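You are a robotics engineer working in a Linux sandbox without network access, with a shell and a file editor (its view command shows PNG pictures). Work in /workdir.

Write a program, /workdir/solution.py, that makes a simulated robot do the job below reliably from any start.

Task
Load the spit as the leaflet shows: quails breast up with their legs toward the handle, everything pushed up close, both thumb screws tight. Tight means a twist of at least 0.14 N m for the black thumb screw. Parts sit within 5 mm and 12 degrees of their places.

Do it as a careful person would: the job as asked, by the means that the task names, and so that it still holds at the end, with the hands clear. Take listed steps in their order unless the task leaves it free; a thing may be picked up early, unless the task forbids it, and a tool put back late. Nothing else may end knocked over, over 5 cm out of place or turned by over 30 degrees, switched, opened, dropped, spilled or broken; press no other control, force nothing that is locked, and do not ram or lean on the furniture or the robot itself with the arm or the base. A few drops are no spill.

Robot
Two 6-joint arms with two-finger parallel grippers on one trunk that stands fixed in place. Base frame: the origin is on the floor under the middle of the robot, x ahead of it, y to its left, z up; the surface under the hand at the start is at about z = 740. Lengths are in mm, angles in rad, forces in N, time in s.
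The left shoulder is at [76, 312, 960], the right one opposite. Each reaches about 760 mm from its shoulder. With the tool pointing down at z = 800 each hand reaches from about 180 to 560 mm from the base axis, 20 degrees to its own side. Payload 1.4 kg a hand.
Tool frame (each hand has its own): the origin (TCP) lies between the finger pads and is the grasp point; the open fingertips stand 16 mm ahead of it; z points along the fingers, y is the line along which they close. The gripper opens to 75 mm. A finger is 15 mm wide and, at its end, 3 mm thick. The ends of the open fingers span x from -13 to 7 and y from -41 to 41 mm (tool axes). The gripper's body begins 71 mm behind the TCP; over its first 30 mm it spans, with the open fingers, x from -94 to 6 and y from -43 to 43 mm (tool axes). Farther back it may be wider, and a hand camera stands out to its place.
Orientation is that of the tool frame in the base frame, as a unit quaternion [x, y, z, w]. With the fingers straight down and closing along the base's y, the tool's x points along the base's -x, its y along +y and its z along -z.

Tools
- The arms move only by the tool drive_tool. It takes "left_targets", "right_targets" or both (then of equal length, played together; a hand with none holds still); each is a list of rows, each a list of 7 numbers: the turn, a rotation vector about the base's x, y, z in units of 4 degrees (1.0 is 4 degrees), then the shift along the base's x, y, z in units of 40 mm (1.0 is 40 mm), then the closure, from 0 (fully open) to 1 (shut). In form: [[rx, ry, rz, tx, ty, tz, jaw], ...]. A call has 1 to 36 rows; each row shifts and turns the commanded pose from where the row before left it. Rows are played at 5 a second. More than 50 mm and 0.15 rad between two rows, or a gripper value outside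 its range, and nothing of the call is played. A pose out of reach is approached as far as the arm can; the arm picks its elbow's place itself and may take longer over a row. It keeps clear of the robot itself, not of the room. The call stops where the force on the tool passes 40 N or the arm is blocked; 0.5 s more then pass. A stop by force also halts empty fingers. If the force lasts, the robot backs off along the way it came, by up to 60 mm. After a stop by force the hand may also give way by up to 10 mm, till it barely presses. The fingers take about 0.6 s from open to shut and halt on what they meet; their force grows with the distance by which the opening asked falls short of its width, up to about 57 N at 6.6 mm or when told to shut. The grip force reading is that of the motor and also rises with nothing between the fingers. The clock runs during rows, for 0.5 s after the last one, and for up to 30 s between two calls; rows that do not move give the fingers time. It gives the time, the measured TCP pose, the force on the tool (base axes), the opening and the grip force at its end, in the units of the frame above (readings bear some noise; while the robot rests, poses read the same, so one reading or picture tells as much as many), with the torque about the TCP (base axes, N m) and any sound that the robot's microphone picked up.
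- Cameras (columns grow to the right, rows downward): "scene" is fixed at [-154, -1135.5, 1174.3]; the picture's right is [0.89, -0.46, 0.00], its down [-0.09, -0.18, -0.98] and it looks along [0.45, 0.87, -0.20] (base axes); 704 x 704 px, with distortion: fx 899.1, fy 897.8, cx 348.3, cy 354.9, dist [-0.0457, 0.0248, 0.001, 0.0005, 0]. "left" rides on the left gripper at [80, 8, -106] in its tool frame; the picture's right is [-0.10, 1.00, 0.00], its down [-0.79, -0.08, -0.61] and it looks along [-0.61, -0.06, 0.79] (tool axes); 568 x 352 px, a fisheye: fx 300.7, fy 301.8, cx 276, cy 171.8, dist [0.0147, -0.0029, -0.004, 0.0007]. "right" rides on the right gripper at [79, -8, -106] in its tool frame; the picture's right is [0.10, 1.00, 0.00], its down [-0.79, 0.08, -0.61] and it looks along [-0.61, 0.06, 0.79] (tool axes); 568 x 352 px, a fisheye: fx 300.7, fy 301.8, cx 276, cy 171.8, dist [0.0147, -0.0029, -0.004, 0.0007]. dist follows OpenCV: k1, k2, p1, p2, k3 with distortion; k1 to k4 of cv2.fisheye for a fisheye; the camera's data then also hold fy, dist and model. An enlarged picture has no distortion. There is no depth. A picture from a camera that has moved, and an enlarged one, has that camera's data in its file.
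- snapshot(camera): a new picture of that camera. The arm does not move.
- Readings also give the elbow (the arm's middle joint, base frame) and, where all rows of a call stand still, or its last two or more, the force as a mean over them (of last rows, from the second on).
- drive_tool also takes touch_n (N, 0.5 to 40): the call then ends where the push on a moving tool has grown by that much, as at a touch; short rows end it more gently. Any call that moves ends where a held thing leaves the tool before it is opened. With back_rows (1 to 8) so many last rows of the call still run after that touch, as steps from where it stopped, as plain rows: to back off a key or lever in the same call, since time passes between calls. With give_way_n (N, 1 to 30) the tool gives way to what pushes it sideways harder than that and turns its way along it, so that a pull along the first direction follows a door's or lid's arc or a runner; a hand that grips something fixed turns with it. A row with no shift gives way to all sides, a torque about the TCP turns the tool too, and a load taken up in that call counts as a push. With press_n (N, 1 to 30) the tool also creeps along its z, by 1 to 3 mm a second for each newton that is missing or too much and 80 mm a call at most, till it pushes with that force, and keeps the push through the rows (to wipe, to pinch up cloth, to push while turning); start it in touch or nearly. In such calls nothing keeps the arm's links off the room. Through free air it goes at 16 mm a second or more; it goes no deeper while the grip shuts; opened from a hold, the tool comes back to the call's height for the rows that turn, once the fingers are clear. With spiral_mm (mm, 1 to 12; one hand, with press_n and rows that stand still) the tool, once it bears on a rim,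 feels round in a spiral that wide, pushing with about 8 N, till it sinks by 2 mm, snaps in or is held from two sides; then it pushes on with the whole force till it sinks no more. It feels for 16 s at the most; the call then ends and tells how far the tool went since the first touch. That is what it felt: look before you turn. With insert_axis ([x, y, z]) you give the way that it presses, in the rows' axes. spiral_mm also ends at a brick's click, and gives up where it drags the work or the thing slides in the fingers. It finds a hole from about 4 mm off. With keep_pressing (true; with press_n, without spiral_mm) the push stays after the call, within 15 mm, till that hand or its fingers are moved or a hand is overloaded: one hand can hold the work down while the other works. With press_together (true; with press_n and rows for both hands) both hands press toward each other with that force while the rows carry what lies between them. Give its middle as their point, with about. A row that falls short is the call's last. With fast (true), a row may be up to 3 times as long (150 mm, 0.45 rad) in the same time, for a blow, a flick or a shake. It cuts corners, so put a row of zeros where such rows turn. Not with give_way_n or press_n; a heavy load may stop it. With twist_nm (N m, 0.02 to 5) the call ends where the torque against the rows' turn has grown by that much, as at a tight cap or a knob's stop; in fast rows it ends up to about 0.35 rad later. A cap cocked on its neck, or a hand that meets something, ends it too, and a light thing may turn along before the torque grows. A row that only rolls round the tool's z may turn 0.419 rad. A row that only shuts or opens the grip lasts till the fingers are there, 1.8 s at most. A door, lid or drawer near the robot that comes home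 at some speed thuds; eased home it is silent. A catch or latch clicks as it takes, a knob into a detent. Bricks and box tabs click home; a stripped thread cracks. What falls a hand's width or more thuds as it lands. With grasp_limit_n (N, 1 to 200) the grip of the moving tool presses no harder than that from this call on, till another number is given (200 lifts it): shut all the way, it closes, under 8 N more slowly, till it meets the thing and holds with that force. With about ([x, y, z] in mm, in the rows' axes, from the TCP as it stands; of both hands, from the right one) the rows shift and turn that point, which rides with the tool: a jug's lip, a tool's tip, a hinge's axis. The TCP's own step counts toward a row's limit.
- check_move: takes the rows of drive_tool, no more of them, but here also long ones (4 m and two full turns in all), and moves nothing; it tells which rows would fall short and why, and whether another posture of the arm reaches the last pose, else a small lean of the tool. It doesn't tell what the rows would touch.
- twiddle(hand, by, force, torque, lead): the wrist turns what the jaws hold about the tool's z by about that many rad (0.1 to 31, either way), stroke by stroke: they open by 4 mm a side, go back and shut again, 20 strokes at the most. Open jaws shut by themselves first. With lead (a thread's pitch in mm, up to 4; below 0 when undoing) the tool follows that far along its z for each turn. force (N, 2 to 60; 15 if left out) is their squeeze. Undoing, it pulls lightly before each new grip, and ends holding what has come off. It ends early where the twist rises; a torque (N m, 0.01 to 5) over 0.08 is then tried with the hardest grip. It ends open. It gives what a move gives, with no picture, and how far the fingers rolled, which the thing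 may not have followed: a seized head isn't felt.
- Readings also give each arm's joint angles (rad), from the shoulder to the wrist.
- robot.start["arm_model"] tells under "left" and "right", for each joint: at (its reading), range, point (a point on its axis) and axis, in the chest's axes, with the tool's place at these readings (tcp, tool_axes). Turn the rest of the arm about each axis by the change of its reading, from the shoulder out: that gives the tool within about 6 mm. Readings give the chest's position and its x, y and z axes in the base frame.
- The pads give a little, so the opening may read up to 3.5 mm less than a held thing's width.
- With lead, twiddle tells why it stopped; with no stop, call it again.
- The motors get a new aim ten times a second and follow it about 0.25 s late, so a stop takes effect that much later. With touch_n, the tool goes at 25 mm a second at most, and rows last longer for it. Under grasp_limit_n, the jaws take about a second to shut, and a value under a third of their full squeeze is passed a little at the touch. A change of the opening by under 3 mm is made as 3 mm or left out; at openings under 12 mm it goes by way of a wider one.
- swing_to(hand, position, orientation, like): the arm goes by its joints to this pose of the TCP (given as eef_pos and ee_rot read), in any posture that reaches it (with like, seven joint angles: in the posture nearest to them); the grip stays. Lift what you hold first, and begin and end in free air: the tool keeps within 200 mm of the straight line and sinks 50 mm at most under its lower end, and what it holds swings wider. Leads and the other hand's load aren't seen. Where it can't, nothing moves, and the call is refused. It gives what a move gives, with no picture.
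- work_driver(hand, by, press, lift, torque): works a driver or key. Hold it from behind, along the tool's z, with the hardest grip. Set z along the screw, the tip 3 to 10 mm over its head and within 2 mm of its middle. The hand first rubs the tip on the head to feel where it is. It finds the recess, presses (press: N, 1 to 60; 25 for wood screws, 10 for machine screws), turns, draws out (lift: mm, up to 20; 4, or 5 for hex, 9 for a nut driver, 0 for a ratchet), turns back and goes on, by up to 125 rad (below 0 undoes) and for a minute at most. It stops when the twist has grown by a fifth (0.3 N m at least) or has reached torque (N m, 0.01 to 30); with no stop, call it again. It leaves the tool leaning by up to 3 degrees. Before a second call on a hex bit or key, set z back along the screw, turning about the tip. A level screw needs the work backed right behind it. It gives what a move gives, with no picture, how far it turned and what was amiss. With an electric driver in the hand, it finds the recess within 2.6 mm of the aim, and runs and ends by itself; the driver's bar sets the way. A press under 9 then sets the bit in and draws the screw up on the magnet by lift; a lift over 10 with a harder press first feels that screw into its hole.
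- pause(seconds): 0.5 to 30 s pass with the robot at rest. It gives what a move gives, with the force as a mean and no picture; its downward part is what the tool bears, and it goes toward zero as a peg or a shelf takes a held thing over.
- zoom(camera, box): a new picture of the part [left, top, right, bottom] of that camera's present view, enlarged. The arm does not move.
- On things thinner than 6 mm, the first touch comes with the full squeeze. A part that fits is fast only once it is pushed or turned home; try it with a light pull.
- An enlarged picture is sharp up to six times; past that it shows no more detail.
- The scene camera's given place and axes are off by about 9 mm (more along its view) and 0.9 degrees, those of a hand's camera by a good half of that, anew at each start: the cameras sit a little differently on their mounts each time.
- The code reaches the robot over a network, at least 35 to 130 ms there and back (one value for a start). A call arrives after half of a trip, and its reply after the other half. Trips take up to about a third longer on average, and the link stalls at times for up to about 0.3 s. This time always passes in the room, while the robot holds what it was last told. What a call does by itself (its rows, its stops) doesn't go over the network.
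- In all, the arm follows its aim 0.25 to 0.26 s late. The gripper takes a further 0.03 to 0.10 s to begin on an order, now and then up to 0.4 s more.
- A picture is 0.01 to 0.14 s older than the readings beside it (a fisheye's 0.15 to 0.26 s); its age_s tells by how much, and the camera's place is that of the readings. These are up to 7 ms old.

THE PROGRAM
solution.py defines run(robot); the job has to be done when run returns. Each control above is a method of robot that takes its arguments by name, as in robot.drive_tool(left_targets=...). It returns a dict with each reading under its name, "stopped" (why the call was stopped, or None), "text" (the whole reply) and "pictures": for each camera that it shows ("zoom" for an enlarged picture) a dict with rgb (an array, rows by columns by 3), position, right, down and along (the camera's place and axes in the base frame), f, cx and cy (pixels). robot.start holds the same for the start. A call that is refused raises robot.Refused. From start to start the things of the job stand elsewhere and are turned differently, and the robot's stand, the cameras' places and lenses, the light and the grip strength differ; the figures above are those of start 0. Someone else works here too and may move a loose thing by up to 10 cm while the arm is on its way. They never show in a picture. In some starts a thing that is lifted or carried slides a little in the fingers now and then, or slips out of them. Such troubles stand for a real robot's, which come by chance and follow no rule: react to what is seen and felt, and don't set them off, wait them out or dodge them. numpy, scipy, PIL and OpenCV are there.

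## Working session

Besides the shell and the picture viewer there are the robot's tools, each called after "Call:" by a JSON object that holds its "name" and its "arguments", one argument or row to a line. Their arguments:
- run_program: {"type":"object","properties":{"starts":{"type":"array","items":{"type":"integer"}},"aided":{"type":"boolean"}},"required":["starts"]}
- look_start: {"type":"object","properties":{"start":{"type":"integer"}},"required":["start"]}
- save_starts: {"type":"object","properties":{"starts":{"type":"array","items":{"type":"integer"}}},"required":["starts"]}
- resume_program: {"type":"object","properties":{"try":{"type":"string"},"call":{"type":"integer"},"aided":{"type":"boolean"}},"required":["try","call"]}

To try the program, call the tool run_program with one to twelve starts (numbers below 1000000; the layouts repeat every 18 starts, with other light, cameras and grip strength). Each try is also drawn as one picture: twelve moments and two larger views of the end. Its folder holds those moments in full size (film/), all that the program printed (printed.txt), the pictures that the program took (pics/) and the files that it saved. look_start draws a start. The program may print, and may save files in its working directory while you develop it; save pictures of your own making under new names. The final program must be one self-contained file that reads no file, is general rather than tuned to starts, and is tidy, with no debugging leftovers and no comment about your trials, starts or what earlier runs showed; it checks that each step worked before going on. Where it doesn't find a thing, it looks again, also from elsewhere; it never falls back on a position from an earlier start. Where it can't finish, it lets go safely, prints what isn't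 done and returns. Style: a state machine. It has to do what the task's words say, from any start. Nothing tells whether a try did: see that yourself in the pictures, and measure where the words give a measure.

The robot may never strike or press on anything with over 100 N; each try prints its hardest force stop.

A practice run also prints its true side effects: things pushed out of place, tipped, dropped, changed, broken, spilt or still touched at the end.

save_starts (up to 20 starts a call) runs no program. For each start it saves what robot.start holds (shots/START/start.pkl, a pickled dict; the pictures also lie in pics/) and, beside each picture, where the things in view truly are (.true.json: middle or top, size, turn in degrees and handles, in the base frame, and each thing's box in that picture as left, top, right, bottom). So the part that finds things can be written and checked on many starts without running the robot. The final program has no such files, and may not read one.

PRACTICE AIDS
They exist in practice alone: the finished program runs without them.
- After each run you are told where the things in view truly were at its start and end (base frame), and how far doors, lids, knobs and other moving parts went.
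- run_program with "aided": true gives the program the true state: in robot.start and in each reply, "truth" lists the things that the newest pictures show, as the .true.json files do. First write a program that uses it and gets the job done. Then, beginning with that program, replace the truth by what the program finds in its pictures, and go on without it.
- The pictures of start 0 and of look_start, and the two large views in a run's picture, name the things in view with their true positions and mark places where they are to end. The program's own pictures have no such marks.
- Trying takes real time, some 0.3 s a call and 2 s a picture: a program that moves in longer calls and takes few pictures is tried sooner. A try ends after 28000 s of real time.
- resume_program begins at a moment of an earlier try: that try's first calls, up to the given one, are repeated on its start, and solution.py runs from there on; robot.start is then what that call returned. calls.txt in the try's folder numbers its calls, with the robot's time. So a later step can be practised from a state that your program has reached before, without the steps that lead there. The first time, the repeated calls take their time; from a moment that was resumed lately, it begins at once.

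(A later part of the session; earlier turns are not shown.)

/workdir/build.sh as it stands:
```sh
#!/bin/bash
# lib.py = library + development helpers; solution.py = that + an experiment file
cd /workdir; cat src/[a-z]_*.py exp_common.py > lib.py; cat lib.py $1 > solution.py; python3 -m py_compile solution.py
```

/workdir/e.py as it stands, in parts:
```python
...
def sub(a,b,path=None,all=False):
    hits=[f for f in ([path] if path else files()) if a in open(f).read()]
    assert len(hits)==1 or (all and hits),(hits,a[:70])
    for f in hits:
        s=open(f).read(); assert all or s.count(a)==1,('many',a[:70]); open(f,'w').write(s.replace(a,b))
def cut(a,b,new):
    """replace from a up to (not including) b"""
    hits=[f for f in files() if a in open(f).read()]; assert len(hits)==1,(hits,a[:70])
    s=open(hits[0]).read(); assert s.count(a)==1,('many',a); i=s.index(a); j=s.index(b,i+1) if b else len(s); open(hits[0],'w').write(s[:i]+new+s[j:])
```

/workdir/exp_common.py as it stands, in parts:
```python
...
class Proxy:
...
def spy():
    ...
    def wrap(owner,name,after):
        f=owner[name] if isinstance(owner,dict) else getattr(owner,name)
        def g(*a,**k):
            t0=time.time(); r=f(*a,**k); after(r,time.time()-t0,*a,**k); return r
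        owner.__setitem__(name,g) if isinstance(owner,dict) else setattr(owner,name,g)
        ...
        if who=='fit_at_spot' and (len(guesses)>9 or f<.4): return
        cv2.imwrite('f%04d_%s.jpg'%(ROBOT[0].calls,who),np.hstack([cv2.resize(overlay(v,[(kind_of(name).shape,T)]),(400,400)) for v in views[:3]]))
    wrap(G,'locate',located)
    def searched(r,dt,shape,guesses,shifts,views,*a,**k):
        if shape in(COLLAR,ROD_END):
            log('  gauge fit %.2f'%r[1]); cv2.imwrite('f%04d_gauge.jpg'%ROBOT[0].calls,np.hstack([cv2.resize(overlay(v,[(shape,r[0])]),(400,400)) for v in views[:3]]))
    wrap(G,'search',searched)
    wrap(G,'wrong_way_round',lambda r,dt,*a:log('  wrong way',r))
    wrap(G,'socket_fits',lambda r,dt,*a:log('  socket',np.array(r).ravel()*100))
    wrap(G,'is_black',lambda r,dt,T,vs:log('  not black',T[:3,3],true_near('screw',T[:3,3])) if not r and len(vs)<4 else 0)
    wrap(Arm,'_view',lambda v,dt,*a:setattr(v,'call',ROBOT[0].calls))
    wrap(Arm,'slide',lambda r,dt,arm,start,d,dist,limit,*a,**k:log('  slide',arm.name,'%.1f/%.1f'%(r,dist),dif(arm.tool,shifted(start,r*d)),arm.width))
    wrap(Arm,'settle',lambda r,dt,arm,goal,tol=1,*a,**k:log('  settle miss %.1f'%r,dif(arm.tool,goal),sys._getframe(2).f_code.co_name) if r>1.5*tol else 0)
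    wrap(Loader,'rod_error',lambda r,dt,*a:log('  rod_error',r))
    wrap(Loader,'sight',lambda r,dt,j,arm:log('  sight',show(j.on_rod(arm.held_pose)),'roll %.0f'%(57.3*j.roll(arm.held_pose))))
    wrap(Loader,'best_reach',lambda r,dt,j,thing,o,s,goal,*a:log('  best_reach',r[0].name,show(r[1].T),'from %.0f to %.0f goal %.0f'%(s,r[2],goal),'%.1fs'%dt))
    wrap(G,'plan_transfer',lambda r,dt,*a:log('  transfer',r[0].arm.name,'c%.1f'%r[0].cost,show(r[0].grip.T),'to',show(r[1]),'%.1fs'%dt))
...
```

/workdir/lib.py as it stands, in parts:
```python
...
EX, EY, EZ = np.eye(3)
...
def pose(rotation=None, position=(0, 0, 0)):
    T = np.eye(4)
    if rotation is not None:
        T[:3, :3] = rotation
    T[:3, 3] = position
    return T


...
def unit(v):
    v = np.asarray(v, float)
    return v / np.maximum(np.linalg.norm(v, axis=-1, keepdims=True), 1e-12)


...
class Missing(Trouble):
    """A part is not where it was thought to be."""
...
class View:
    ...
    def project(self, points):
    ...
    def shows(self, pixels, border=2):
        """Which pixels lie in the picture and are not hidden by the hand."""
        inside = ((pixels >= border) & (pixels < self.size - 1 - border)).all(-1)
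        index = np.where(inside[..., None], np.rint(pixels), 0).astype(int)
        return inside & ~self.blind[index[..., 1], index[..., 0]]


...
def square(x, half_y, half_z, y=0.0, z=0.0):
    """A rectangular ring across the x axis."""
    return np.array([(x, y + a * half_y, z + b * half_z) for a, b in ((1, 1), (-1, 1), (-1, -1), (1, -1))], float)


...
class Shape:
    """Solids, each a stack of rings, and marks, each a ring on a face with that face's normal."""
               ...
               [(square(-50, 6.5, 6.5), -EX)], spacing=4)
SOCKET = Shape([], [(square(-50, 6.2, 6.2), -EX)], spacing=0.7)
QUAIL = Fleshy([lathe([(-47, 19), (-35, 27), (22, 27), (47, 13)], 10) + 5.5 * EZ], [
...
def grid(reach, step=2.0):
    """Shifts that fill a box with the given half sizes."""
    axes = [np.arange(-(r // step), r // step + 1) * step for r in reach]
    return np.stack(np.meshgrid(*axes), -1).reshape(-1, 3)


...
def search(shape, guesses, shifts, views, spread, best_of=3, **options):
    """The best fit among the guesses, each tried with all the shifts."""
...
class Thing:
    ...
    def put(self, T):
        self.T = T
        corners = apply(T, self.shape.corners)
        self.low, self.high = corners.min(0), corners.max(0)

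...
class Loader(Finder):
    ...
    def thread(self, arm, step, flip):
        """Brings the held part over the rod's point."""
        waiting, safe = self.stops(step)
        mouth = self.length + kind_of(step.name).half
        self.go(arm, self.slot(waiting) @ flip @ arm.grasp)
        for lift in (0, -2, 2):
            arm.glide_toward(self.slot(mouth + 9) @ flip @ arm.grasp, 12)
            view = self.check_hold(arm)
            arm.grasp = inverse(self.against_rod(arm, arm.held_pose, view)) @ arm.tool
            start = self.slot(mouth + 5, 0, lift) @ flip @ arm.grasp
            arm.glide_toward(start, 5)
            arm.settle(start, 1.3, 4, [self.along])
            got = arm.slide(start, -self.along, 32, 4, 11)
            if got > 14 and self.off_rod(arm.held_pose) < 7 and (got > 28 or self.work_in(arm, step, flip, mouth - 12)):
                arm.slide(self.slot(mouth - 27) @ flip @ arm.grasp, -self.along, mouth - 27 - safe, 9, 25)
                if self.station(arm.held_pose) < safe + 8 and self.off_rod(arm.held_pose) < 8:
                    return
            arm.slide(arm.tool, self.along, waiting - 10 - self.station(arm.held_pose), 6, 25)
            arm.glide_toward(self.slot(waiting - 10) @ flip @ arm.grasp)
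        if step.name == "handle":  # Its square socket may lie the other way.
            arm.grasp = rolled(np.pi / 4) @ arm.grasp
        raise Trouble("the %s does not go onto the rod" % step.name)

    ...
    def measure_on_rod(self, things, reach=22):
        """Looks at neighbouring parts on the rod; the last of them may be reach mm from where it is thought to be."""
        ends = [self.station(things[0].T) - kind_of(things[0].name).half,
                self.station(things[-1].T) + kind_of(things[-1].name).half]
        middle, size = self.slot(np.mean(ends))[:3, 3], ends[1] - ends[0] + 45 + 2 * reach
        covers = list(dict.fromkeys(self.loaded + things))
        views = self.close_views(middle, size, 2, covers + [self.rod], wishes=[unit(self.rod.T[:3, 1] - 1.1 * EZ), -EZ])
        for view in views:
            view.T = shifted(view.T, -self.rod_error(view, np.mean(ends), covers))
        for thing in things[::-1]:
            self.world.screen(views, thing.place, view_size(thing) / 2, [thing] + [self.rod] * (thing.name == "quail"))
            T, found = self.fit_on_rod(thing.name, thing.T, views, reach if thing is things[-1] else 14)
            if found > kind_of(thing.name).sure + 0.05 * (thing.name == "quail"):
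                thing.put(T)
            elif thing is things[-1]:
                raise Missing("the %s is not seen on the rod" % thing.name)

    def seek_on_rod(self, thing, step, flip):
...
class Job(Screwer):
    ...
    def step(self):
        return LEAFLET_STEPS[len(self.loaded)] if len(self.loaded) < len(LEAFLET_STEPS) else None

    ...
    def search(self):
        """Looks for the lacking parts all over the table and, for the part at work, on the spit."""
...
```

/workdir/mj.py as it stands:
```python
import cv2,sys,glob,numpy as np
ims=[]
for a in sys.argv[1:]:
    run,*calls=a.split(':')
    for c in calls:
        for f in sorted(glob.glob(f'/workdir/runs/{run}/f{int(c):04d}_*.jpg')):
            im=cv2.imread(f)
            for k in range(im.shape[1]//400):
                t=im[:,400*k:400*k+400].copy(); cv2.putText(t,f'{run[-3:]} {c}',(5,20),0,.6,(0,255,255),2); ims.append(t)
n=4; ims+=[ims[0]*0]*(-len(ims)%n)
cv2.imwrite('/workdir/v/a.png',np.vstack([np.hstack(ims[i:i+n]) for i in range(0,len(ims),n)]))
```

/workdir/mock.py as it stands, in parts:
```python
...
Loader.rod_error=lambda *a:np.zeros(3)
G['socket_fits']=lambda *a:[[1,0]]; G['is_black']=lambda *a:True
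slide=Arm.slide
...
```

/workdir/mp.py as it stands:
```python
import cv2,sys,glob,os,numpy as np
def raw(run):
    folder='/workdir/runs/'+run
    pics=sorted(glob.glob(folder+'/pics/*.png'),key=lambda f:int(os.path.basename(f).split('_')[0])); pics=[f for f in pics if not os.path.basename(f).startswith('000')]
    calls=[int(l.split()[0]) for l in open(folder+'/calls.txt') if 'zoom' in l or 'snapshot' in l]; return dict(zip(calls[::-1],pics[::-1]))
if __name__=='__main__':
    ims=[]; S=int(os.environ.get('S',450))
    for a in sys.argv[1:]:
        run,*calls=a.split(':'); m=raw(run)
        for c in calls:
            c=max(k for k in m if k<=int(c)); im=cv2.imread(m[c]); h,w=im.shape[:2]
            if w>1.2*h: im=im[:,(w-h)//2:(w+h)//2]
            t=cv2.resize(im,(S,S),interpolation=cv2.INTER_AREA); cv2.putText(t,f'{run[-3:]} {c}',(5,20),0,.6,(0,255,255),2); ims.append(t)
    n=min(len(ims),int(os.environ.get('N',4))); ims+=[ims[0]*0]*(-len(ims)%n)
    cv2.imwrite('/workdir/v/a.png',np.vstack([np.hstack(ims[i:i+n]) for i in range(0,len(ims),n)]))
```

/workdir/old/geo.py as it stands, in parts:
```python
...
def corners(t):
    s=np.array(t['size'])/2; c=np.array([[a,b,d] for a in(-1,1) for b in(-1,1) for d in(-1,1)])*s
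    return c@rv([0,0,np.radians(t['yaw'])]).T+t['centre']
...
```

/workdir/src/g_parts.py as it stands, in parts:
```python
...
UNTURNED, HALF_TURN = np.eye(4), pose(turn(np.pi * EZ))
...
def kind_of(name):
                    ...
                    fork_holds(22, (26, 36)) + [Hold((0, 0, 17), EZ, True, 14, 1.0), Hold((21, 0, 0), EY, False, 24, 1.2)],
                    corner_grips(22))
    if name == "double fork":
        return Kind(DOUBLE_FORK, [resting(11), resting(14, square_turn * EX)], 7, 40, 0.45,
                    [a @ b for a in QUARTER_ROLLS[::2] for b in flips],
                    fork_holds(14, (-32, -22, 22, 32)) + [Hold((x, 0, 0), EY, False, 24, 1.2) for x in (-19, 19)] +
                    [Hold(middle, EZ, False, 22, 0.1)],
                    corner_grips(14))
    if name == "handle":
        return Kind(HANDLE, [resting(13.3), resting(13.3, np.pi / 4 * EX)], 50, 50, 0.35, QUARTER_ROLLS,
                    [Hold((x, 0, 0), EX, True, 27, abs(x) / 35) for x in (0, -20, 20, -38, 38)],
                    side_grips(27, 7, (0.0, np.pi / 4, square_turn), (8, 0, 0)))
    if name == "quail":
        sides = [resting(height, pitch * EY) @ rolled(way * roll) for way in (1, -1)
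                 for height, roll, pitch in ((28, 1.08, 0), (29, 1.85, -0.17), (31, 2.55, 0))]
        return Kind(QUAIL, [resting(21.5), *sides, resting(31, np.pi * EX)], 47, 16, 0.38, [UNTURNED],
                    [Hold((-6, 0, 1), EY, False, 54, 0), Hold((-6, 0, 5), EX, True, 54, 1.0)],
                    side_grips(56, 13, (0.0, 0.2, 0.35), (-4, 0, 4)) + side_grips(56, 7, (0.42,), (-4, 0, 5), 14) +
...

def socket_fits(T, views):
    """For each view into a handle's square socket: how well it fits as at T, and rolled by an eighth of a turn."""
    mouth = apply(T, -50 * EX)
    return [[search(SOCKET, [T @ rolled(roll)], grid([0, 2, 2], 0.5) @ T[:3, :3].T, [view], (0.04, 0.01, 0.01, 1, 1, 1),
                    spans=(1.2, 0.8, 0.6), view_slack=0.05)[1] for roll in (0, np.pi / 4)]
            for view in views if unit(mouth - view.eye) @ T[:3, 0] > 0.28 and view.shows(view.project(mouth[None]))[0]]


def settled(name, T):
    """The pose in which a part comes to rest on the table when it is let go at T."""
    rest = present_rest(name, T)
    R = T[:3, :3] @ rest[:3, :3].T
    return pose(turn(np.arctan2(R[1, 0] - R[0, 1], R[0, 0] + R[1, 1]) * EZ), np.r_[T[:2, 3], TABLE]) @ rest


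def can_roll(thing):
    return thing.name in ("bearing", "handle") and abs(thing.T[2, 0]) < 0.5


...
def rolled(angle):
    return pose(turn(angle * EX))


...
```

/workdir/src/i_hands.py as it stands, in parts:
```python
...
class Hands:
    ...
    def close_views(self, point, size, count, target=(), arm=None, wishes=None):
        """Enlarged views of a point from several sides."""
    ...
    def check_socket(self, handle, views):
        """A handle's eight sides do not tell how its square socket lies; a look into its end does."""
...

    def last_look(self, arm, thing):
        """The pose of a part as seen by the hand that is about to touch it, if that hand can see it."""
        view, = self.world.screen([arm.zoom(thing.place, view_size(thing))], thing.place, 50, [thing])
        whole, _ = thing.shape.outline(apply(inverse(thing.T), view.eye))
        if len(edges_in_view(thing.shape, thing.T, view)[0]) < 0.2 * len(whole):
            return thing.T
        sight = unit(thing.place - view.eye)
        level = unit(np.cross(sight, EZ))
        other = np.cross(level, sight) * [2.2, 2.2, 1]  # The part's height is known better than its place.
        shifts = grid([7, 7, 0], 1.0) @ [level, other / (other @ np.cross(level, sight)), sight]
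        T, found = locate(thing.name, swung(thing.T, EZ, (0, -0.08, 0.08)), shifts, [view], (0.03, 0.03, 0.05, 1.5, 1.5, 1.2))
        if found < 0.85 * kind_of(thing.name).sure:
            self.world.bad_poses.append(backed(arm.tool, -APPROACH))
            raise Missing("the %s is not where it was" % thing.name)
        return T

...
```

```bash
cd /workdir && cat > ed23.py <<'E'
from e import *
sub('''SOCKET = Shape([], [(square(-50, 6.2, 6.2), -EX)], spacing=0.7)''','''BORE = Shape([], [(square(0, 6.5, 6.5), -EX)], spacing=0.7)''')
cut('def socket_fits(','def settled(','''def mouths_of(thing):
    """Poses, facing inward, of the open ends of the square bore in a handle or a bearing."""
    flips = (UNTURNED, HALF_TURN) if thing.name == "bearing" else (UNTURNED,)
    return [thing.T @ flip @ pose(None, thing.shape.corners[:, 0].min() * EX) for flip in flips]


def bore_fits(thing, views):
    """For each view into a square bore: how well it fits as the thing is thought to lie, and rolled by an eighth."""
    return [[search(BORE, [T @ rolled(roll)], grid([0, 3, 3], 0.5) @ T[:3, :3].T, [view], (0.04, 0.01, 0.01, 1, 1, 1),
                    spans=(1.2, 0.8, 0.6), view_slack=0.05)[1] for roll in (0, np.pi / 4)]
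            for T in mouths_of(thing) for view in views
            if unit(T[:3, 3] - view.eye) @ T[:3, 0] > 0.28 and view.shows(view.project(T[None, :3, 3]))[0]]


''')
cut('''        if name == "handle":
            self.check_socket(''','    def last_look(','''        if can_roll(thing):
            self.check_bore(thing, views)

    def check_bore(self, thing, views):
        """The outside of a handle or a bearing does not tell how its square bore lies; a look into its end does."""
        fits = bore_fits(thing, views)
        if np.max(fits, initial=0) < 0.5:
            with contextlib.suppress(Trouble):
                mouth = max(mouths_of(thing), key=lambda T: T[0, 0])
                fits += bore_fits(thing, self.close_views(mouth[:3, 3], 70, 1, [thing], wishes=[unit(mouth[:3, 0] - 0.7 * EZ)]))
        if sum(other - same for same, other in fits) > 0.2:
            thing.put(thing.T @ rolled(np.pi / 4))

''')
sub('''        if step.name == "handle":  # Its square socket may lie the other way.''','''        if step.name in ("bearing", "handle"):  # Its square bore may lie the other way.''')
sub("wrap(G,'socket_fits'","wrap(G,'bore_fits'",'exp_common.py')
sub("G['socket_fits']","G['bore_fits']",'mock.py')
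E
python ed23.py; cat e.py; grep -n "socket" src/*.py; ./build.sh exp9.py; grep -n "def bore_fits" -B8 -A12 src/g_parts.py | tail -8;  grep -n "def check_bore" -B5 -A14 src/i_hands.py | cut -c1-100; ./S 054 36 2300 2400 190 XXXX; grep "fit_on_rod\|rod_error" runs/054_start36/log.txt | awk '$1>2300 && $1<2400' | cut -c1-170
```

```text
import glob
def files(): return sorted(glob.glob('/workdir/src/*.py'))
def sub(a,b,path=None,all=False):
    hits=[f for f in ([path] if path else files()) if a in open(f).read()]
    assert len(hits)==1 or (all and hits),(hits,a[:70])
    for f in hits:
        s=open(f).read(); assert all or s.count(a)==1,('many',a[:70]); open(f,'w').write(s.replace(a,b))
def cut(a,b,new):
    """replace from a up to (not including) b"""
    hits=[f for f in files() if a in open(f).read()]; assert len(hits)==1,(hits,a[:70])
    s=open(hits[0]).read(); assert s.count(a)==1,('many',a); i=s.index(a); j=s.index(b,i+1) if b else len(s); open(hits[0],'w').write(s[:i]+new+s[j:])
207-            if unit(T[:3, 3] - view.eye) @ T[:3, 0] > 0.28 and view.shows(view.project(T[None, :3, 3]))[0]]
208-
209-
210-def settled(name, T):
211-    """The pose in which a part comes to rest on the table when it is let go at T."""
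212-    rest = present_rest(name, T)
213-    R = T[:3, :3] @ rest[:3, :3].T
214-    return pose(turn(np.arctan2(R[1, 0] - R[0, 1], R[0, 0] + R[1, 1]) * EZ), np.r_[T[:2, 3], TABLE]) @ rest
60-        sight = np.mean([unit(T[:3, 3] - view.eye) for view in views], 0)  # A false height comes
61-        thing.put(shifted(T, 0.6 * error * sight / max(-sight[2], 0.5) * (abs(error) < 8 and name
62-        if can_roll(thing):
63-            self.check_bore(thing, views)
64-
65:    def check_bore(self, thing, views):
66-        """The outside of a handle or a bearing does not tell how its square bore lies; a look in
67-        fits = bore_fits(thing, views)
68-        if np.max(fits, initial=0) < 0.5:
69-            with contextlib.suppress(Trouble):
70-                mouth = max(mouths_of(thing), key=lambda T: T[0, 0])
71-                fits += bore_fits(thing, self.close_views(mouth[:3, 3], 70, 1, [thing], wishes=[u
72-        if sum(other - same for same, other in fits) > 0.2:
73-            thing.put(thing.T @ rolled(np.pi / 4))
74-
75-    def last_look(self, arm, thing):
76-        """The pose of a part as seen by the hand that is about to touch it, if that hand can see
77-        view, = self.world.screen([arm.zoom(thing.place, view_size(thing))], thing.place, 50, [th
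78-        whole, _ = thing.shape.outline(apply(inverse(thing.T), view.eye))
79-        if len(edges_in_view(thing.shape, thing.T, view)[0]) < 0.2 * len(whole):
2303   slide right 32.2/32.0 r[0.1 -0.8 -0.5] d[2.8 -0.3 -1.4] 21.5
2308   slide right 17.7/16.0 r[0.6 -0.7 -0.3] d[3.1 -0.9 -0.5] 21.5
2308 STATE advance end fork
2310   slide right 17.4/18.4 r[-0.1 -0.1 -0.1] d[0.5 -0.0 -1.1] 21.5
2313   slide right 19.8/19.0 r[-0.0 -0.1 -0.0] d[-0.0 -0.0 -0.5] 21.5
2313   let_go end fork [373.4 0.0 -0.5] x[-57.2 2.3 -0.9] z[-0.9 -0.1 57.3]
2316 STATE push end fork
2316   best_reach right [17.7 -13.7 19.0] x[-0.0 -49.1 -29.5] z[-12.5 28.7 -48.0] from 382 to 358 goal 358 0.0s
2328   slide right 22.6/23.7 r[-1.0 0.7 -0.6] d[-3.6 -4.7 -1.9] 0.0
2330 STATE inspect end fork
2338 TROUBLE Missing the end fork is not seen on the rod 'inspect', 'measure_on_rod']
2339 STATE recover end fork
2347   on rod end fork [368.5 0.1 -0.1] x[-57.3 0.8 0.4] z[0.3 -1.6 57.3] roll -2 TRUE [541, -10, 824] y88 t0
2348 STATE inspect end fork
2355 TROUBLE Missing the end fork is not seen on the rod 'inspect', 'measure_on_rod']
2356 STATE recover end fork
2363   on rod end fork [368.5 0.1 -0.1] x[-57.2 2.9 -0.2] z[-0.3 -1.3 57.3] roll -1 TRUE [541, -10, 824] y88 t0
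2364 STATE inspect end fork
2371 TROUBLE Missing the end fork is not seen on the rod 'inspect', 'measure_on_rod']
2372 STATE recover end fork
2379   on rod end fork [368.2 0.1 -0.1] x[-57.2 2.5 -0.2] z[-0.2 -1.3 57.3] roll -1 TRUE [541, -10, 824] y88 t0
2380 STATE inspect end fork
2387   on rod quail [310.8 0.4 -1.2] x[57.3 0.5 0.1] z[-0.1 -1.2 57.3] roll 1 TRUE [540, 31, 824] y-89 t0
2387   on rod end fork [367.3 0.1 -0.0] x[-57.2 3.0 0.1] z[0.0 -1.8 57.3] roll -2 TRUE [541, -10, 824] y88 t0
2388 STATE clear handle
2388 STATE fetch handle
2396   observe handle 0.66 [508.5 -325.5 754.1] y177.3 r[2.0 -0.2 0.3] d[-2.0 -0.5 0.7] TRUE [510, -325, 753] y177 t0
2396   socket []
2396 TROUBLE Trouble the right hand finds no place to look from ['<module>', 'fetch', 'observe', 'check_socket', 'close_views', 'viewpoint']
2400   last_look handle 0.65 [507.2 -325.9 753.0] y177.3 r[-0.4 -0.5 -0.0] d[1.6 0.5 -0.6] TRUE [510, -325, 753] y177 t0
2338   rod_error [-0.6 -0.0 -0.4]
2338   rod_error [0.2 0.0 0.0]
2338   fit_on_rod end fork 0.38 [535.0 -28.8 822.1] y88.5 r[-1.5 0.0 -1.7] d[-9.7 -0.0 -0.1] TRUE [541, -10, 824] y88 t0
2347   rod_error [0.0 0.0 0.0]
2347   rod_error [1.7 0.0 0.1]
2347   fit_on_rod end fork 0.58 [535.1 -28.5 822.2] y89.3 r[-1.6 -0.3 -0.8] d[-9.4 -0.1 -0.1] TRUE [541, -10, 824] y88 t0
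2355   rod_error [-1.2 -0.0 -0.8]
2355   rod_error [1.0 0.0 0.0]
2355   fit_on_rod end fork 0.38 [535.0 -28.6 822.2] y85.5 r[-0.8 0.0 -4.6] d[-0.1 -0.0 -0.0] TRUE [541, -10, 824] y88 t0
2363   rod_error [-0.7 -0.0 -0.7]
2363   rod_error [2.7 0.0 0.1]
2363   fit_on_rod end fork 0.58 [535.1 -28.5 822.1] y87.3 r[-1.3 0.2 -2.9] d[-0.0 -0.1 -0.1] TRUE [541, -10, 824] y88 t0
2371   rod_error [-1.0 -0.0 -0.7]
2371   rod_error [0.2 0.0 0.0]
2371   fit_on_rod end fork 0.37 [535.0 -24.8 822.2] y92.9 r[-0.7 -0.1 2.8] d[3.7 0.0 -0.0] TRUE [541, -10, 824] y88 t0
2379   rod_error [-0.4 -0.0 -0.3]
2379   rod_error [2.2 0.0 0.1]
2379   fit_on_rod end fork 0.62 [535.1 -28.3 822.1] y87.7 r[-1.3 0.2 -2.5] d[0.3 -0.1 -0.1] TRUE [541, -10, 824] y88 t0
2387   rod_error [-1.6 -0.0 -1.1]
2387   rod_error [0.2 0.0 0.0]
2387   fit_on_rod end fork 0.50 [535.1 -27.3 822.2] y87.1 r[-1.8 -0.1 -3.0] d[1.0 -0.1 -0.0] TRUE [541, -10, 824] y88 t0
2387   fit_on_rod quail 0.61 [535.2 29.2 820.7] y-89.3 r[-0.3 -0.1 0.5] d[1.6 0.6 0.3] TRUE [540, 31, 824] y-89 t0
```

```bash
cd /workdir && grep "not seen on the rod" runs/054_*/log.txt runs/050_*/log.txt runs/049_*/log.txt | cut -c1-90; python mj.py 054_start36:2338:2347:2355:2371 054_start53:646:671
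```

```text
runs/054_start21/log.txt:1780 TROUBLE Missing the handle is not seen on the rod ['_run_mod
runs/054_start33/log.txt:1053 TROUBLE Missing the end fork is not seen on the rod ['_run_m
runs/054_start36/log.txt:2338 TROUBLE Missing the end fork is not seen on the rod ['_run_m
runs/054_start36/log.txt:2355 TROUBLE Missing the end fork is not seen on the rod ['_run_m
runs/054_start36/log.txt:2371 TROUBLE Missing the end fork is not seen on the rod ['_run_m
runs/054_start48/log.txt: 469 TROUBLE Missing the bearing is not seen on the rod ['_run_mo
runs/054_start49/log.txt: 930 TROUBLE Missing the bearing is not seen on the rod ['_run_mo
runs/054_start49/log.txt: 937 TROUBLE Missing the bearing is not seen on the rod ['_run_co
runs/054_start49/log.txt: 943 TROUBLE Missing the bearing is not seen on the rod ['_run_co
runs/054_start49/log.txt: 949 TROUBLE Missing the bearing is not seen on the rod ['_run_co
runs/054_start49/log.txt: 955 TROUBLE Missing the bearing is not seen on the rod ['_run_co
runs/054_start53/log.txt: 646 TROUBLE Missing the bearing is not seen on the rod ['_run_mo
runs/054_start53/log.txt: 653 TROUBLE Missing the bearing is not seen on the rod ['_run_co
runs/054_start53/log.txt: 659 TROUBLE Missing the bearing is not seen on the rod ['_run_co
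runs/054_start53/log.txt: 665 TROUBLE Missing the bearing is not seen on the rod ['_run_co
runs/050_start23/log.txt: 762 TROUBLE Missing the quail is not seen on the rod ['_run_modu
runs/050_start23/log.txt: 780 TROUBLE Missing the quail is not seen on the rod ['_run_modu
runs/050_start26/log.txt: 846 TROUBLE Missing the double fork is not seen on the rod ['_ru
runs/050_start26/log.txt:1067 TROUBLE Missing the end fork is not seen on the rod ['_run_m
runs/050_start28/log.txt: 757 TROUBLE Missing the double fork is not seen on the rod ['_ru
runs/049_start17/log.txt: 717 TROUBLE Missing the bearing is not seen on the rod ['_run_mo
runs/049_start17/log.txt: 724 TROUBLE Missing the bearing is not seen on the rod ['_run_co
runs/049_start17/log.txt: 730 TROUBLE Missing the bearing is not seen on the rod ['_run_co
runs/049_start17/log.txt: 736 TROUBLE Missing the bearing is not seen on the rod ['_run_co
runs/049_start3/log.txt: 741 TROUBLE Missing the double fork is not seen on the rod ['_run
runs/049_start3/log.txt: 956 TROUBLE Missing the double fork is not seen on the rod ['_run
runs/049_start4/log.txt: 904 TROUBLE Missing the quail is not seen on the rod ['_run_modul
runs/049_start7/log.txt: 799 TROUBLE Missing the quail is not seen on the rod ['_run_modul
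runs/049_start7/log.txt: 815 TROUBLE Missing the quail is not seen on the rod ['_run_modul
runs/049_start8/log.txt: 660 TROUBLE Missing the quail is not seen on the rod ['_run_modul
```

View /workdir/v/a.png

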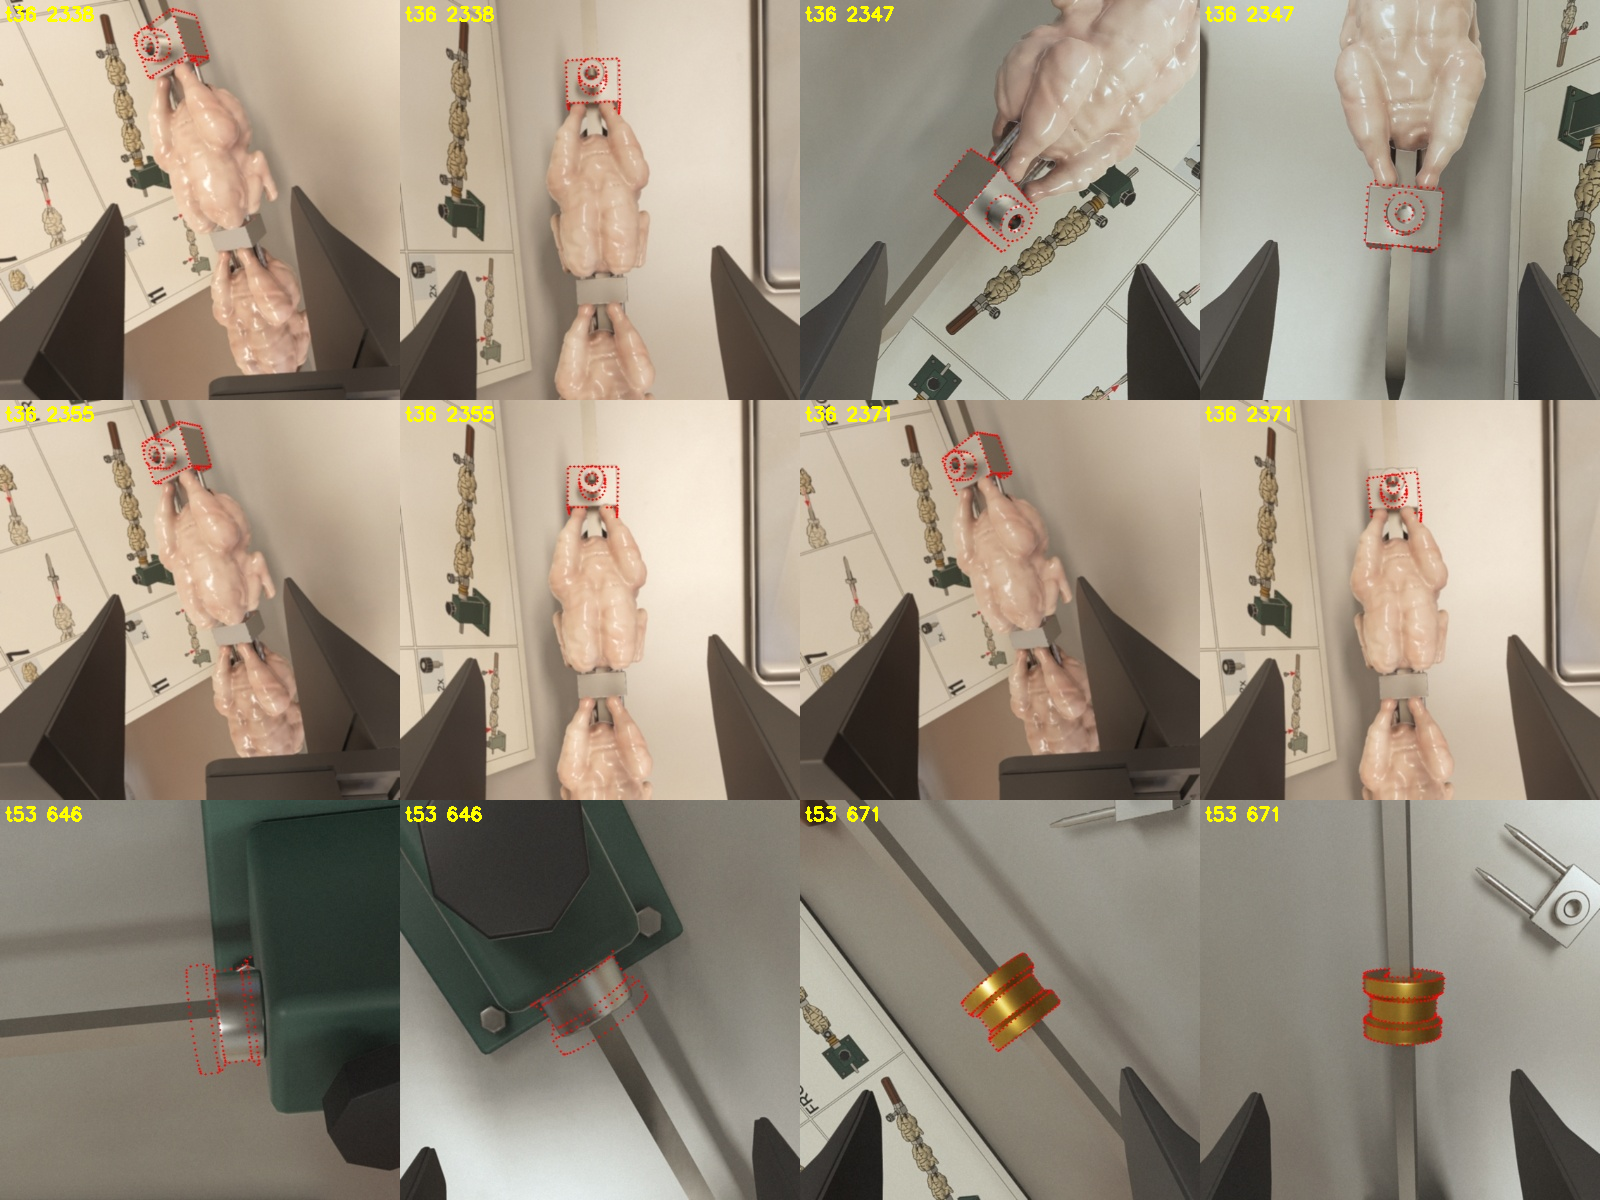

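```bash
cd /workdir && cat > ed24.py <<'E'
from e import *
sub('''            elif thing is things[-1]:
                raise Missing("the %s is not seen on the rod" % thing.name)
''','''            elif len(things) == 1:
                raise Missing("the %s is not seen on the rod" % thing.name)
            elif thing is things[-1]:
                self.measure_on_rod([thing], reach)
''')
E
python ed24.py; for r in 33 49 63 48 41 42 21 19 25 32; do echo == $r; grep "TROUBLE\|!!" runs/054_start$r/log.txt | grep -v "torque\|twist" | sed "s/\['_run_module_as_main', '_run_code', '<module>', //" | cut -c1-150; done
```

```text
== 33
 381 TROUBLE Trouble the quail does not sit in the fingers as it should 'fetch', 'check_hold']
 383 !! drive_tool {'stopped': 'stopped in row 3 (right hand): the held thing left the tool; the commanded pose is now the measured one'}
 384 TROUBLE Missing the quail has slipped out of the right hand ['recover', 'free_hands', 'withdraw', 'glide_toward', 'glide', 'followed', 'follow']
 415 TROUBLE Trouble the quail does not sit in the fingers as it should 'fetch', 'check_hold']
 417 !! drive_tool {'stopped': 'stopped in row 3 (right hand): the held thing left the tool; the commanded pose is now the measured one'}
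 418 TROUBLE Missing the quail has slipped out of the right hand ['recover', 'free_hands', 'withdraw', 'glide_toward', 'glide', 'followed', 'follow']
 451 TROUBLE Trouble the quail does not sit in the fingers as it should 'fetch', 'check_hold']
 453 !! drive_tool {'stopped': 'stopped in row 3 (right hand): the held thing left the tool; the commanded pose is now the measured one'}
 454 TROUBLE Missing the quail has slipped out of the right hand ['recover', 'free_hands', 'withdraw', 'glide_toward', 'glide', 'followed', 'follow']
 487 TROUBLE Trouble the quail sits askew in the fingers 'fetch']
 489 !! drive_tool {'stopped': 'stopped in row 3 (right hand): the held thing left the tool; the commanded pose is now the measured one'}
 490 TROUBLE Missing the quail has slipped out of the right hand ['recover', 'free_hands', 'withdraw', 'glide_toward', 'glide', 'followed', 'follow']
1053 TROUBLE Missing the end fork is not seen on the rod 'inspect', 'measure_on_rod']
1424 !! drive_tool {'right hand out of reach, approached as far as the arm can': "row 1 (row 1: the arm can't take that pose from this posture; short 
1430 !! drive_tool {'right hand out of reach, approached as far as the arm can': "row 1 (row 1: the arm can't take that pose from this posture; short 
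1444 !! drive_tool {'right hand out of reach, approached as far as the arm can': "row 1 (row 1: the arm can't take that pose from this posture; short 
1489 !! drive_tool {'right hand out of reach, approached as far as the arm can': "row 1 (row 1: the arm can't take that pose from this posture; short 
1497 !! drive_tool {'right hand out of reach, approached as far as the arm can': "row 1 (row 1: the arm can't take that pose from this posture; short 
1508 !! drive_tool {'right hand out of reach, approached as far as the arm can': "row 1 (row 1: the arm can't take that pose from this posture; short 
1514 !! drive_tool {'right hand out of reach, approached as far as the arm can': "row 1 (row 1: the arm can't take that pose from this posture; short 
== 49
 400 TROUBLE Missing not found: double fork 'search']
 541 TROUBLE Missing not found: double fork 'search']
 684 TROUBLE Missing not found: double fork 'search']
 930 TROUBLE Missing the bearing is not seen on the rod 'inspect', 'measure_on_rod']
 937 TROUBLE Missing the bearing is not seen on the rod ['_run_code', '<module>', 'recover', 'seek_on_rod', 'measure_on_rod']
 943 TROUBLE Missing the bearing is not seen on the rod ['_run_code', '<module>', 'recover', 'seek_on_rod', 'measure_on_rod']
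 949 TROUBLE Missing the bearing is not seen on the rod ['_run_code', '<module>', 'recover', 'seek_on_rod', 'measure_on_rod']
 955 TROUBLE Missing the bearing is not seen on the rod ['_run_code', '<module>', 'recover', 'seek_on_rod', 'measure_on_rod']
1441 !! drive_tool {'stopped': 'stopped in row 3 (right hand): the held thing left the tool; the commanded pose is now the measured one'}
2187 TROUBLE Trouble the screw is not all the way in 'turn_screw']
2580 TROUBLE Trouble the fingers do not get round the knob 'turn_screw', 'turn_knob', 'failure']
== 63
 212 TROUBLE Trouble the fingers did not get hold of the double fork ['clear', 'transfer', 'lift', 'take', 'failure']
 234 !! drive_tool {'stopped': 'stopped in row 28 (left hand): the force on the tool passed its limit at 40 N (the readings are from after the stop); 
 262 TROUBLE Missing the double fork is not where it was 'clear', 'transfer', 'observe']
 262 TROUBLE Missing the double fork is not where it was put 'clear', 'transfer']
 272 TROUBLE Missing the double fork is not where it was 'recover', 'observe']
 439 !! drive_tool {'stopped': 'stopped in row 5 (left hand): the force on the tool passed its limit at 40 N (the readings are from after the stop); t
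 450 TROUBLE Trouble the fingers did not get hold of the double fork ['clear', 'transfer', 'lift', 'take', 'failure']
1241 TROUBLE Trouble the right hand finds no place to look from ['<module>', 'fetch', 'observe', 'check_socket', 'close_views', 'viewpoint']
== 48
 357 TROUBLE Trouble the fingers did not get hold of the double fork ['clear', 'transfer', 'lift', 'take', 'failure']
 469 TROUBLE Missing the bearing is not seen on the rod 'inspect', 'measure_on_rod']
1304 !! drive_tool {'stopped': 'stopped in row 7 (right hand): the held thing left the tool; the commanded pose is now the measured one'}
1305 TROUBLE Missing the end fork has slipped out of the right hand ['fetch', 'transfer', 'lift', 'withdraw', 'glide_toward', 'glide', 'followed', 'fo
1435 !! drive_tool {'stopped': 'stopped in row 8 (right hand): the held thing left the tool; the commanded pose is now the measured one', 'heard': 'th
1436 TROUBLE Missing the handle has slipped out of the right hand ['mount', 'thread', 'go', 'travel', 'followed', 'follow']
1450 TROUBLE Missing the handle is not where it was 'recover', 'observe']
1472 TROUBLE Trouble the right hand finds no place to look from ['<module>', 'fetch', 'observe', 'check_socket', 'close_views', 'viewpoint']
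1617 !! drive_tool {'stopped': 'stopped in row 6 (left hand): the held thing left the tool; the commanded pose is now the measured one'}
1618 TROUBLE Missing the screw has slipped out of the left hand ['fetch', 'lift', 'withdraw', 'glide_toward', 'glide', 'followed', 'follow']
1632 TROUBLE Missing the screw is not where it was 'recover', 'observe']
2171 !! drive_tool {'right hand out of reach, approached as far as the arm can': "row 1 (row 1: the arm can't take that pose from this posture; short 
== 41
 198 TROUBLE Missing the double fork is not where it was 'clear', 'transfer', 'observe']
 261 !! drive_tool {'stopped': 'stopped in row 6 (left hand): the held thing left the tool; the commanded pose is now the measured one'}
 262 TROUBLE Missing the screw has slipped out of the left hand ['clear', 'transfer', 'lift', 'withdraw', 'glide_toward', 'glide', 'followed', 'follow
 276 TROUBLE Missing the screw is not where it was 'recover', 'observe']
1411 TROUBLE Trouble the fingers did not get hold of the screw ['fetch', 'transfer', 'lift', 'take', 'failure']
1462 TROUBLE Missing the screw is not where it was ['fetch', 'transfer', 'lift', 'take', 'last_look']
== 42
 924 TROUBLE Missing the end fork is not where it was ['fetch', 'transfer', 'lift', 'take', 'last_look']
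 937 TROUBLE Missing the end fork is not where it was 'recover', 'observe']
 983 !! drive_tool {'stopped': 'stopped in row 5 (left hand): the held thing left the tool; the commanded pose is now the measured one'}
 984 TROUBLE Missing the end fork has slipped out of the left hand ['clear', 'transfer', 'lift', 'withdraw', 'glide_toward', 'glide', 'followed', 'fol
1045 TROUBLE Trouble the fingers do not get round the end fork ['fetch', 'transfer', 'lift', 'take', 'failure']
1624 !! drive_tool {'right hand out of reach, approached as far as the arm can': "row 1 (row 1: the arm can't take that pose from this posture; short 
== 21
1143 !! drive_tool {'stopped': 'stopped in row 6 (right hand): the held thing left the tool; the commanded pose is now the measured one'}
1144 TROUBLE Missing the end fork has slipped out of the right hand ['mount', 'thread', 'go', 'travel', 'followed', 'follow']
1259 TROUBLE Trouble the right hand finds no place to look from ['<module>', 'fetch', 'observe', 'check_socket', 'close_views', 'viewpoint']
1780 TROUBLE Missing the handle is not seen on the rod 'close_up', 'measure_on_rod']
1810 !! drive_tool {'stopped': 'stopped in row 22 (right hand): the held thing left the tool; the commanded pose is now the measured one'}
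== 19
1412 !! drive_tool {'stopped': 'stopped in row 13 (right hand): the held thing left the tool; the commanded pose is now the measured one'}
== 25
== 32
1090 !! drive_tool {'stopped': 'stopped in row 6 (left hand): the held thing left the tool; the commanded pose is now the measured one'}
1091 TROUBLE Missing the end fork has slipped out of the left hand ['fetch', 'transfer', 'lift', 'withdraw', 'glide_toward', 'glide', 'followed', 'fol
```

```bash
cd /workdir && ./S 054 33 360 560 200; python mp.py 054_start33:376:381:415:451:487:521
```

```text
 360   on rod bearing [12.8 -0.0 -0.1] x[-57.3 0.1 -0.0] z[-0.1 -57.3 0.2] roll -90 TRUE [490, 328, 819] y-90 t90
 360   on rod end fork [35.8 0.0 -0.1] x[57.3 -0.1 -0.0] z[0.0 0.6 57.3] roll -1 TRUE [490, 287, 824] y-90 t0
 361 STATE clear quail
 361 STATE fetch quail
 369   observe quail 0.76 [288.2 -277.1 767.5] y-88.3 r[-0.2 -0.3 0.3] d[0.5 0.9 1.8] TRUE [292, -276, 771] y-88 t0
 369   observe quail 0.27 [290.9 -267.9 768.3] y91.3 r[-0.3 -0.1 -0.5] d[9.1 -2.9 0.7] TRUE [292, -276, 771] y-88 t0
 372   last_look quail 0.67 [290.1 -276.3 767.2] y-89.0 r[-0.0 0.2 -0.7] d[-0.7 1.9 -0.4] TRUE [292, -276, 771] y-88 t0
 378   took right quail 53.6 [-4.0 0.0 7.0] x[-57.3 0.0 0.0] z[0.0 0.0 -57.3]
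 381   check_hold quail 0.22 [293.5 -274.8 790.7] y-96.2 r[-0.2 0.4 -6.9] d[-3.4 4.0 0.7] TRUE [293, -282, 785] y-88 t35
 381   check_hold quail 0.36 [290.0 -282.5 770.4] y-98.4 r[1.6 17.5 -9.2] d[4.1 0.4 -17.6] TRUE [293, -282, 785] y-88 t35
 381 TROUBLE Trouble the quail does not sit in the fingers as it should 'fetch', 'check_hold']
 382 STATE recover quail
 383 !! drive_tool {'stopped': 'stopped in row 3 (right hand): the held thing left the tool'}
 384 TROUBLE Missing the quail has slipped out of the right hand ['recover', 'free_hands', 'withdraw', 'glide_toward', 'glide', 'followed', 'follow']
 384 STATE recover quail
 398   observe quail 0.71 [288.0 -274.4 766.6] y-79.8 r[0.6 0.2 9.6] d[-4.0 -3.6 5.1] TRUE [292, -274, 771] y-79 t0
 398   observe quail 0.24 [283.6 -267.4 766.5] y108.5 r[0.1 -0.2 8.3] d[7.7 3.1 -0.1] TRUE [292, -274, 771] y-79 t0
 399 STATE clear quail
 399 STATE fetch quail
 405   observe quail 0.74 [288.0 -273.4 767.2] y-79.4 r[0.3 -0.1 0.4] d[-1.0 0.2 0.5] TRUE [292, -274, 771] y-79 t0
 405   observe quail 0.27 [284.7 -268.7 768.1] y101.4 r[0.2 -0.1 0.8] d[5.2 2.3 1.0] TRUE [292, -274, 771] y-79 t0
 408   last_look quail 0.68 [289.3 -272.6 766.9] y-80.5 r[-0.4 -0.1 -1.1] d[-0.5 1.5 -0.3] TRUE [292, -274, 771] y-79 t0
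 412   took right quail 54.2 [-4.0 0.0 7.0] x[-57.3 0.0 0.0] z[0.0 0.0 -57.3]
 415   check_hold quail 0.25 [290.3 -272.2 783.5] y-76.1 r[-0.3 -0.1 4.2] d[-0.5 2.4 -4.9] TRUE [293, -279, 784] y-79 t33
 415   check_hold quail 0.37 [290.3 -275.6 776.9] y-78.5 r[-0.4 18.3 1.7] d[2.7 1.8 -9.5] TRUE [293, -279, 784] y-79 t33
 415 TROUBLE Trouble the quail does not sit in the fingers as it should 'fetch', 'check_hold']
 416 STATE recover quail
 417 !! drive_tool {'stopped': 'stopped in row 3 (right hand): the held thing left the tool'}
 418 TROUBLE Missing the quail has slipped out of the right hand ['recover', 'free_hands', 'withdraw', 'glide_toward', 'glide', 'followed', 'follow']
 418 STATE recover quail
 432   observe quail 0.22 [287.0 -274.4 766.7] y-70.7 r[-0.3 0.4 9.7] d[0.8 -2.5 5.2] TRUE [287, -250, 771] y-86 t0
 432   observe quail 0.32 [283.4 -240.9 769.9] y101.4 r[0.1 -0.2 6.7] d[7.9 -0.3 1.6] TRUE [287, -250, 771] y-86 t0
 433 STATE clear quail
 433 STATE fetch quail
 439   observe quail 0.76 [283.1 -250.3 767.2] y-86.2 r[0.7 -0.4 -0.9] d[1.5 -0.7 -1.0] TRUE [287, -250, 771] y-86 t0
 439   observe quail 0.29 [280.4 -238.7 765.8] y93.4 r[0.2 -0.1 -0.4] d[11.8 2.0 -1.4] TRUE [287, -250, 771] y-86 t0
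 442   last_look quail 0.69 [284.5 -250.4 766.9] y-87.7 r[-0.2 0.1 -1.5] d[0.2 1.4 -0.4] TRUE [287, -250, 771] y-86 t0
 448   took right quail 53.5 [-4.0 0.0 7.0] x[-57.3 0.0 0.0] z[0.0 0.0 -57.3]
 451   check_hold quail 0.31 [286.0 -244.7 784.0] y-87.1 r[-1.2 0.2 0.3] d[-5.6 1.6 -6.4] TRUE [288, -254, 786] y-86 t37
 451   check_hold quail 0.33 [284.4 -242.0 786.0] y-86.5 r[0.6 17.6 0.7] d[-8.3 0.1 -2.5] TRUE [288, -254, 786] y-86 t37
 451 TROUBLE Trouble the quail does not sit in the fingers as it should 'fetch', 'check_hold']
 452 STATE recover quail
 453 !! drive_tool {'stopped': 'stopped in row 3 (right hand): the held thing left the tool'}
 454 TROUBLE Missing the quail has slipped out of the right hand ['recover', 'free_hands', 'withdraw', 'glide_toward', 'glide', 'followed', 'follow']
 454 STATE recover quail
 468   observe quail 0.65 [281.9 -247.2 766.6] y-80.8 r[0.2 -0.2 6.5] d[-3.3 -3.3 5.1] TRUE [286, -246, 771] y-80 t0
 468   observe quail 0.26 [274.9 -232.9 767.4] y100.2 r[-0.2 -0.2 1.0] d[15.2 4.6 0.9] TRUE [286, -246, 771] y-80 t0
 469 STATE clear quail
 469 STATE fetch quail
 475   observe quail 0.77 [281.9 -246.1 767.2] y-80.3 r[0.7 -0.0 0.6] d[-1.0 0.2 0.6] TRUE [286, -246, 771] y-80 t0
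 475   observe quail 0.30 [279.2 -237.7 771.6] y100.8 r[0.5 0.0 1.1] d[8.7 1.1 4.4] TRUE [286, -246, 771] y-80 t0
 478   last_look quail 0.69 [283.0 -246.3 766.9] y-80.7 r[-0.4 0.4 -0.4] d[0.3 1.1 -0.4] TRUE [286, -246, 771] y-80 t0
 484   took right quail 53.5 [-4.0 0.0 7.0] x[-57.3 0.0 0.0] z[0.0 0.0 -57.3]
 487   check_hold quail 0.35 [283.6 -239.7 789.6] y-73.6 r[-0.3 0.0 6.6] d[-7.1 3.0 -6.0] TRUE [285, -252, 788] y-80 t44
 487   check_hold quail 0.43 [286.6 -255.8 777.0] y-78.2 r[0.7 17.6 1.8] d[9.3 3.2 -16.7] TRUE [285, -252, 788] y-80 t44
 487 TROUBLE Trouble the quail sits askew in the fingers 'fetch']
 488 STATE recover quail
 489 !! drive_tool {'stopped': 'stopped in row 3 (right hand): the held thing left the tool'}
 490 TROUBLE Missing the quail has slipped out of the right hand ['recover', 'free_hands', 'withdraw', 'glide_toward', 'glide', 'followed', 'follow']
 490 STATE recover quail
 504   observe quail 0.71 [279.6 -244.6 766.8] y-91.5 r[0.4 0.4 -13.1] d[-9.7 -7.0 5.3] TRUE [283, -243, 771] y-91 t0
 504   observe quail 0.26 [282.3 -232.3 767.5] y89.4 r[0.2 -0.1 0.9] d[12.4 -2.4 0.6] TRUE [283, -243, 771] y-91 t0
 505 STATE clear quail
 505 STATE fetch quail
 511   observe quail 0.76 [279.7 -243.6 766.6] y-91.7 r[0.6 -0.0 -0.2] d[-1.0 0.1 -0.2] TRUE [283, -243, 771] y-91 t0
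 511   observe quail 0.31 [279.1 -240.4 764.2] y90.4 r[-0.7 -0.4 2.1] d[3.2 0.8 -2.4] TRUE [283, -243, 771] y-91 t0
 514   last_look quail 0.70 [280.6 -242.7 766.6] y-91.2 r[0.3 -0.2 0.5] d[-1.0 0.9 -0.0] TRUE [283, -243, 771] y-91 t0
 517   took right quail 53.8 [-4.0 0.0 7.0] x[-57.3 0.0 0.0] z[0.0 0.0 -57.3]
 520   check_hold quail 0.67 [275.8 -248.6 788.8] y-91.1 r[0.1 -1.5 0.2] d[3.8 0.8 -3.5] TRUE [278, -244, 797] y-91 t0
 521 STATE mount quail
 525   check_hold quail 0.66 [484.0 -166.8 814.4] y-89.8 r[0.9 0.1 0.6] d[3.1 0.3 -4.1] TRUE [488, -163, 824] y-91 t2
 529   slide right 30.9/32.0 r[0.0 0.2 -0.1] d[-0.7 0.0 0.5] 53.8
 532   slide right 53.8/52.0 r[0.1 -0.2 0.0] d[1.7 -0.0 0.8] 53.8
 532 STATE advance quail
 533   slide right 7.7/8.0 r[0.0 -0.0 -0.3] d[-0.4 0.0 0.1] 53.8
 536   sight [406.3 -0.1 -1.2] x[57.3 -0.4 0.7] z[-0.7 0.5 57.3] roll -1
 538   let_go quail [403.8 -0.2 -1.1] x[57.3 0.4 0.2] z[-0.2 0.4 57.3]
 539     before TRUE [490, -62, 825] y-91 t2 rod [485.5 340.0 819.2] [484.5 -63.8 819.9]
 544     after TRUE [490, -62, 824] y-91 t0
 545 STATE inspect quail
 551   on rod quail [402.2 -0.3 -0.4] x[57.3 -0.5 -0.0] z[0.0 -0.8 57.3] roll 1 TRUE [490, -62, 824] y-91 t0
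 552 STATE change_hands quail
 552   best_reach left [4.0 -1.9 6.3] x[-57.3 0.0 0.0] z[0.0 36.9 -43.8] from 402 to 87 goal 87 0.6s
 556   last_look quail 0.67 [486.0 -58.9 819.1] y-90.4 r[-0.0 -0.3 0.3] d[-3.3 1.7 -0.4] TRUE [490, -62, 824] y-91 t0
```

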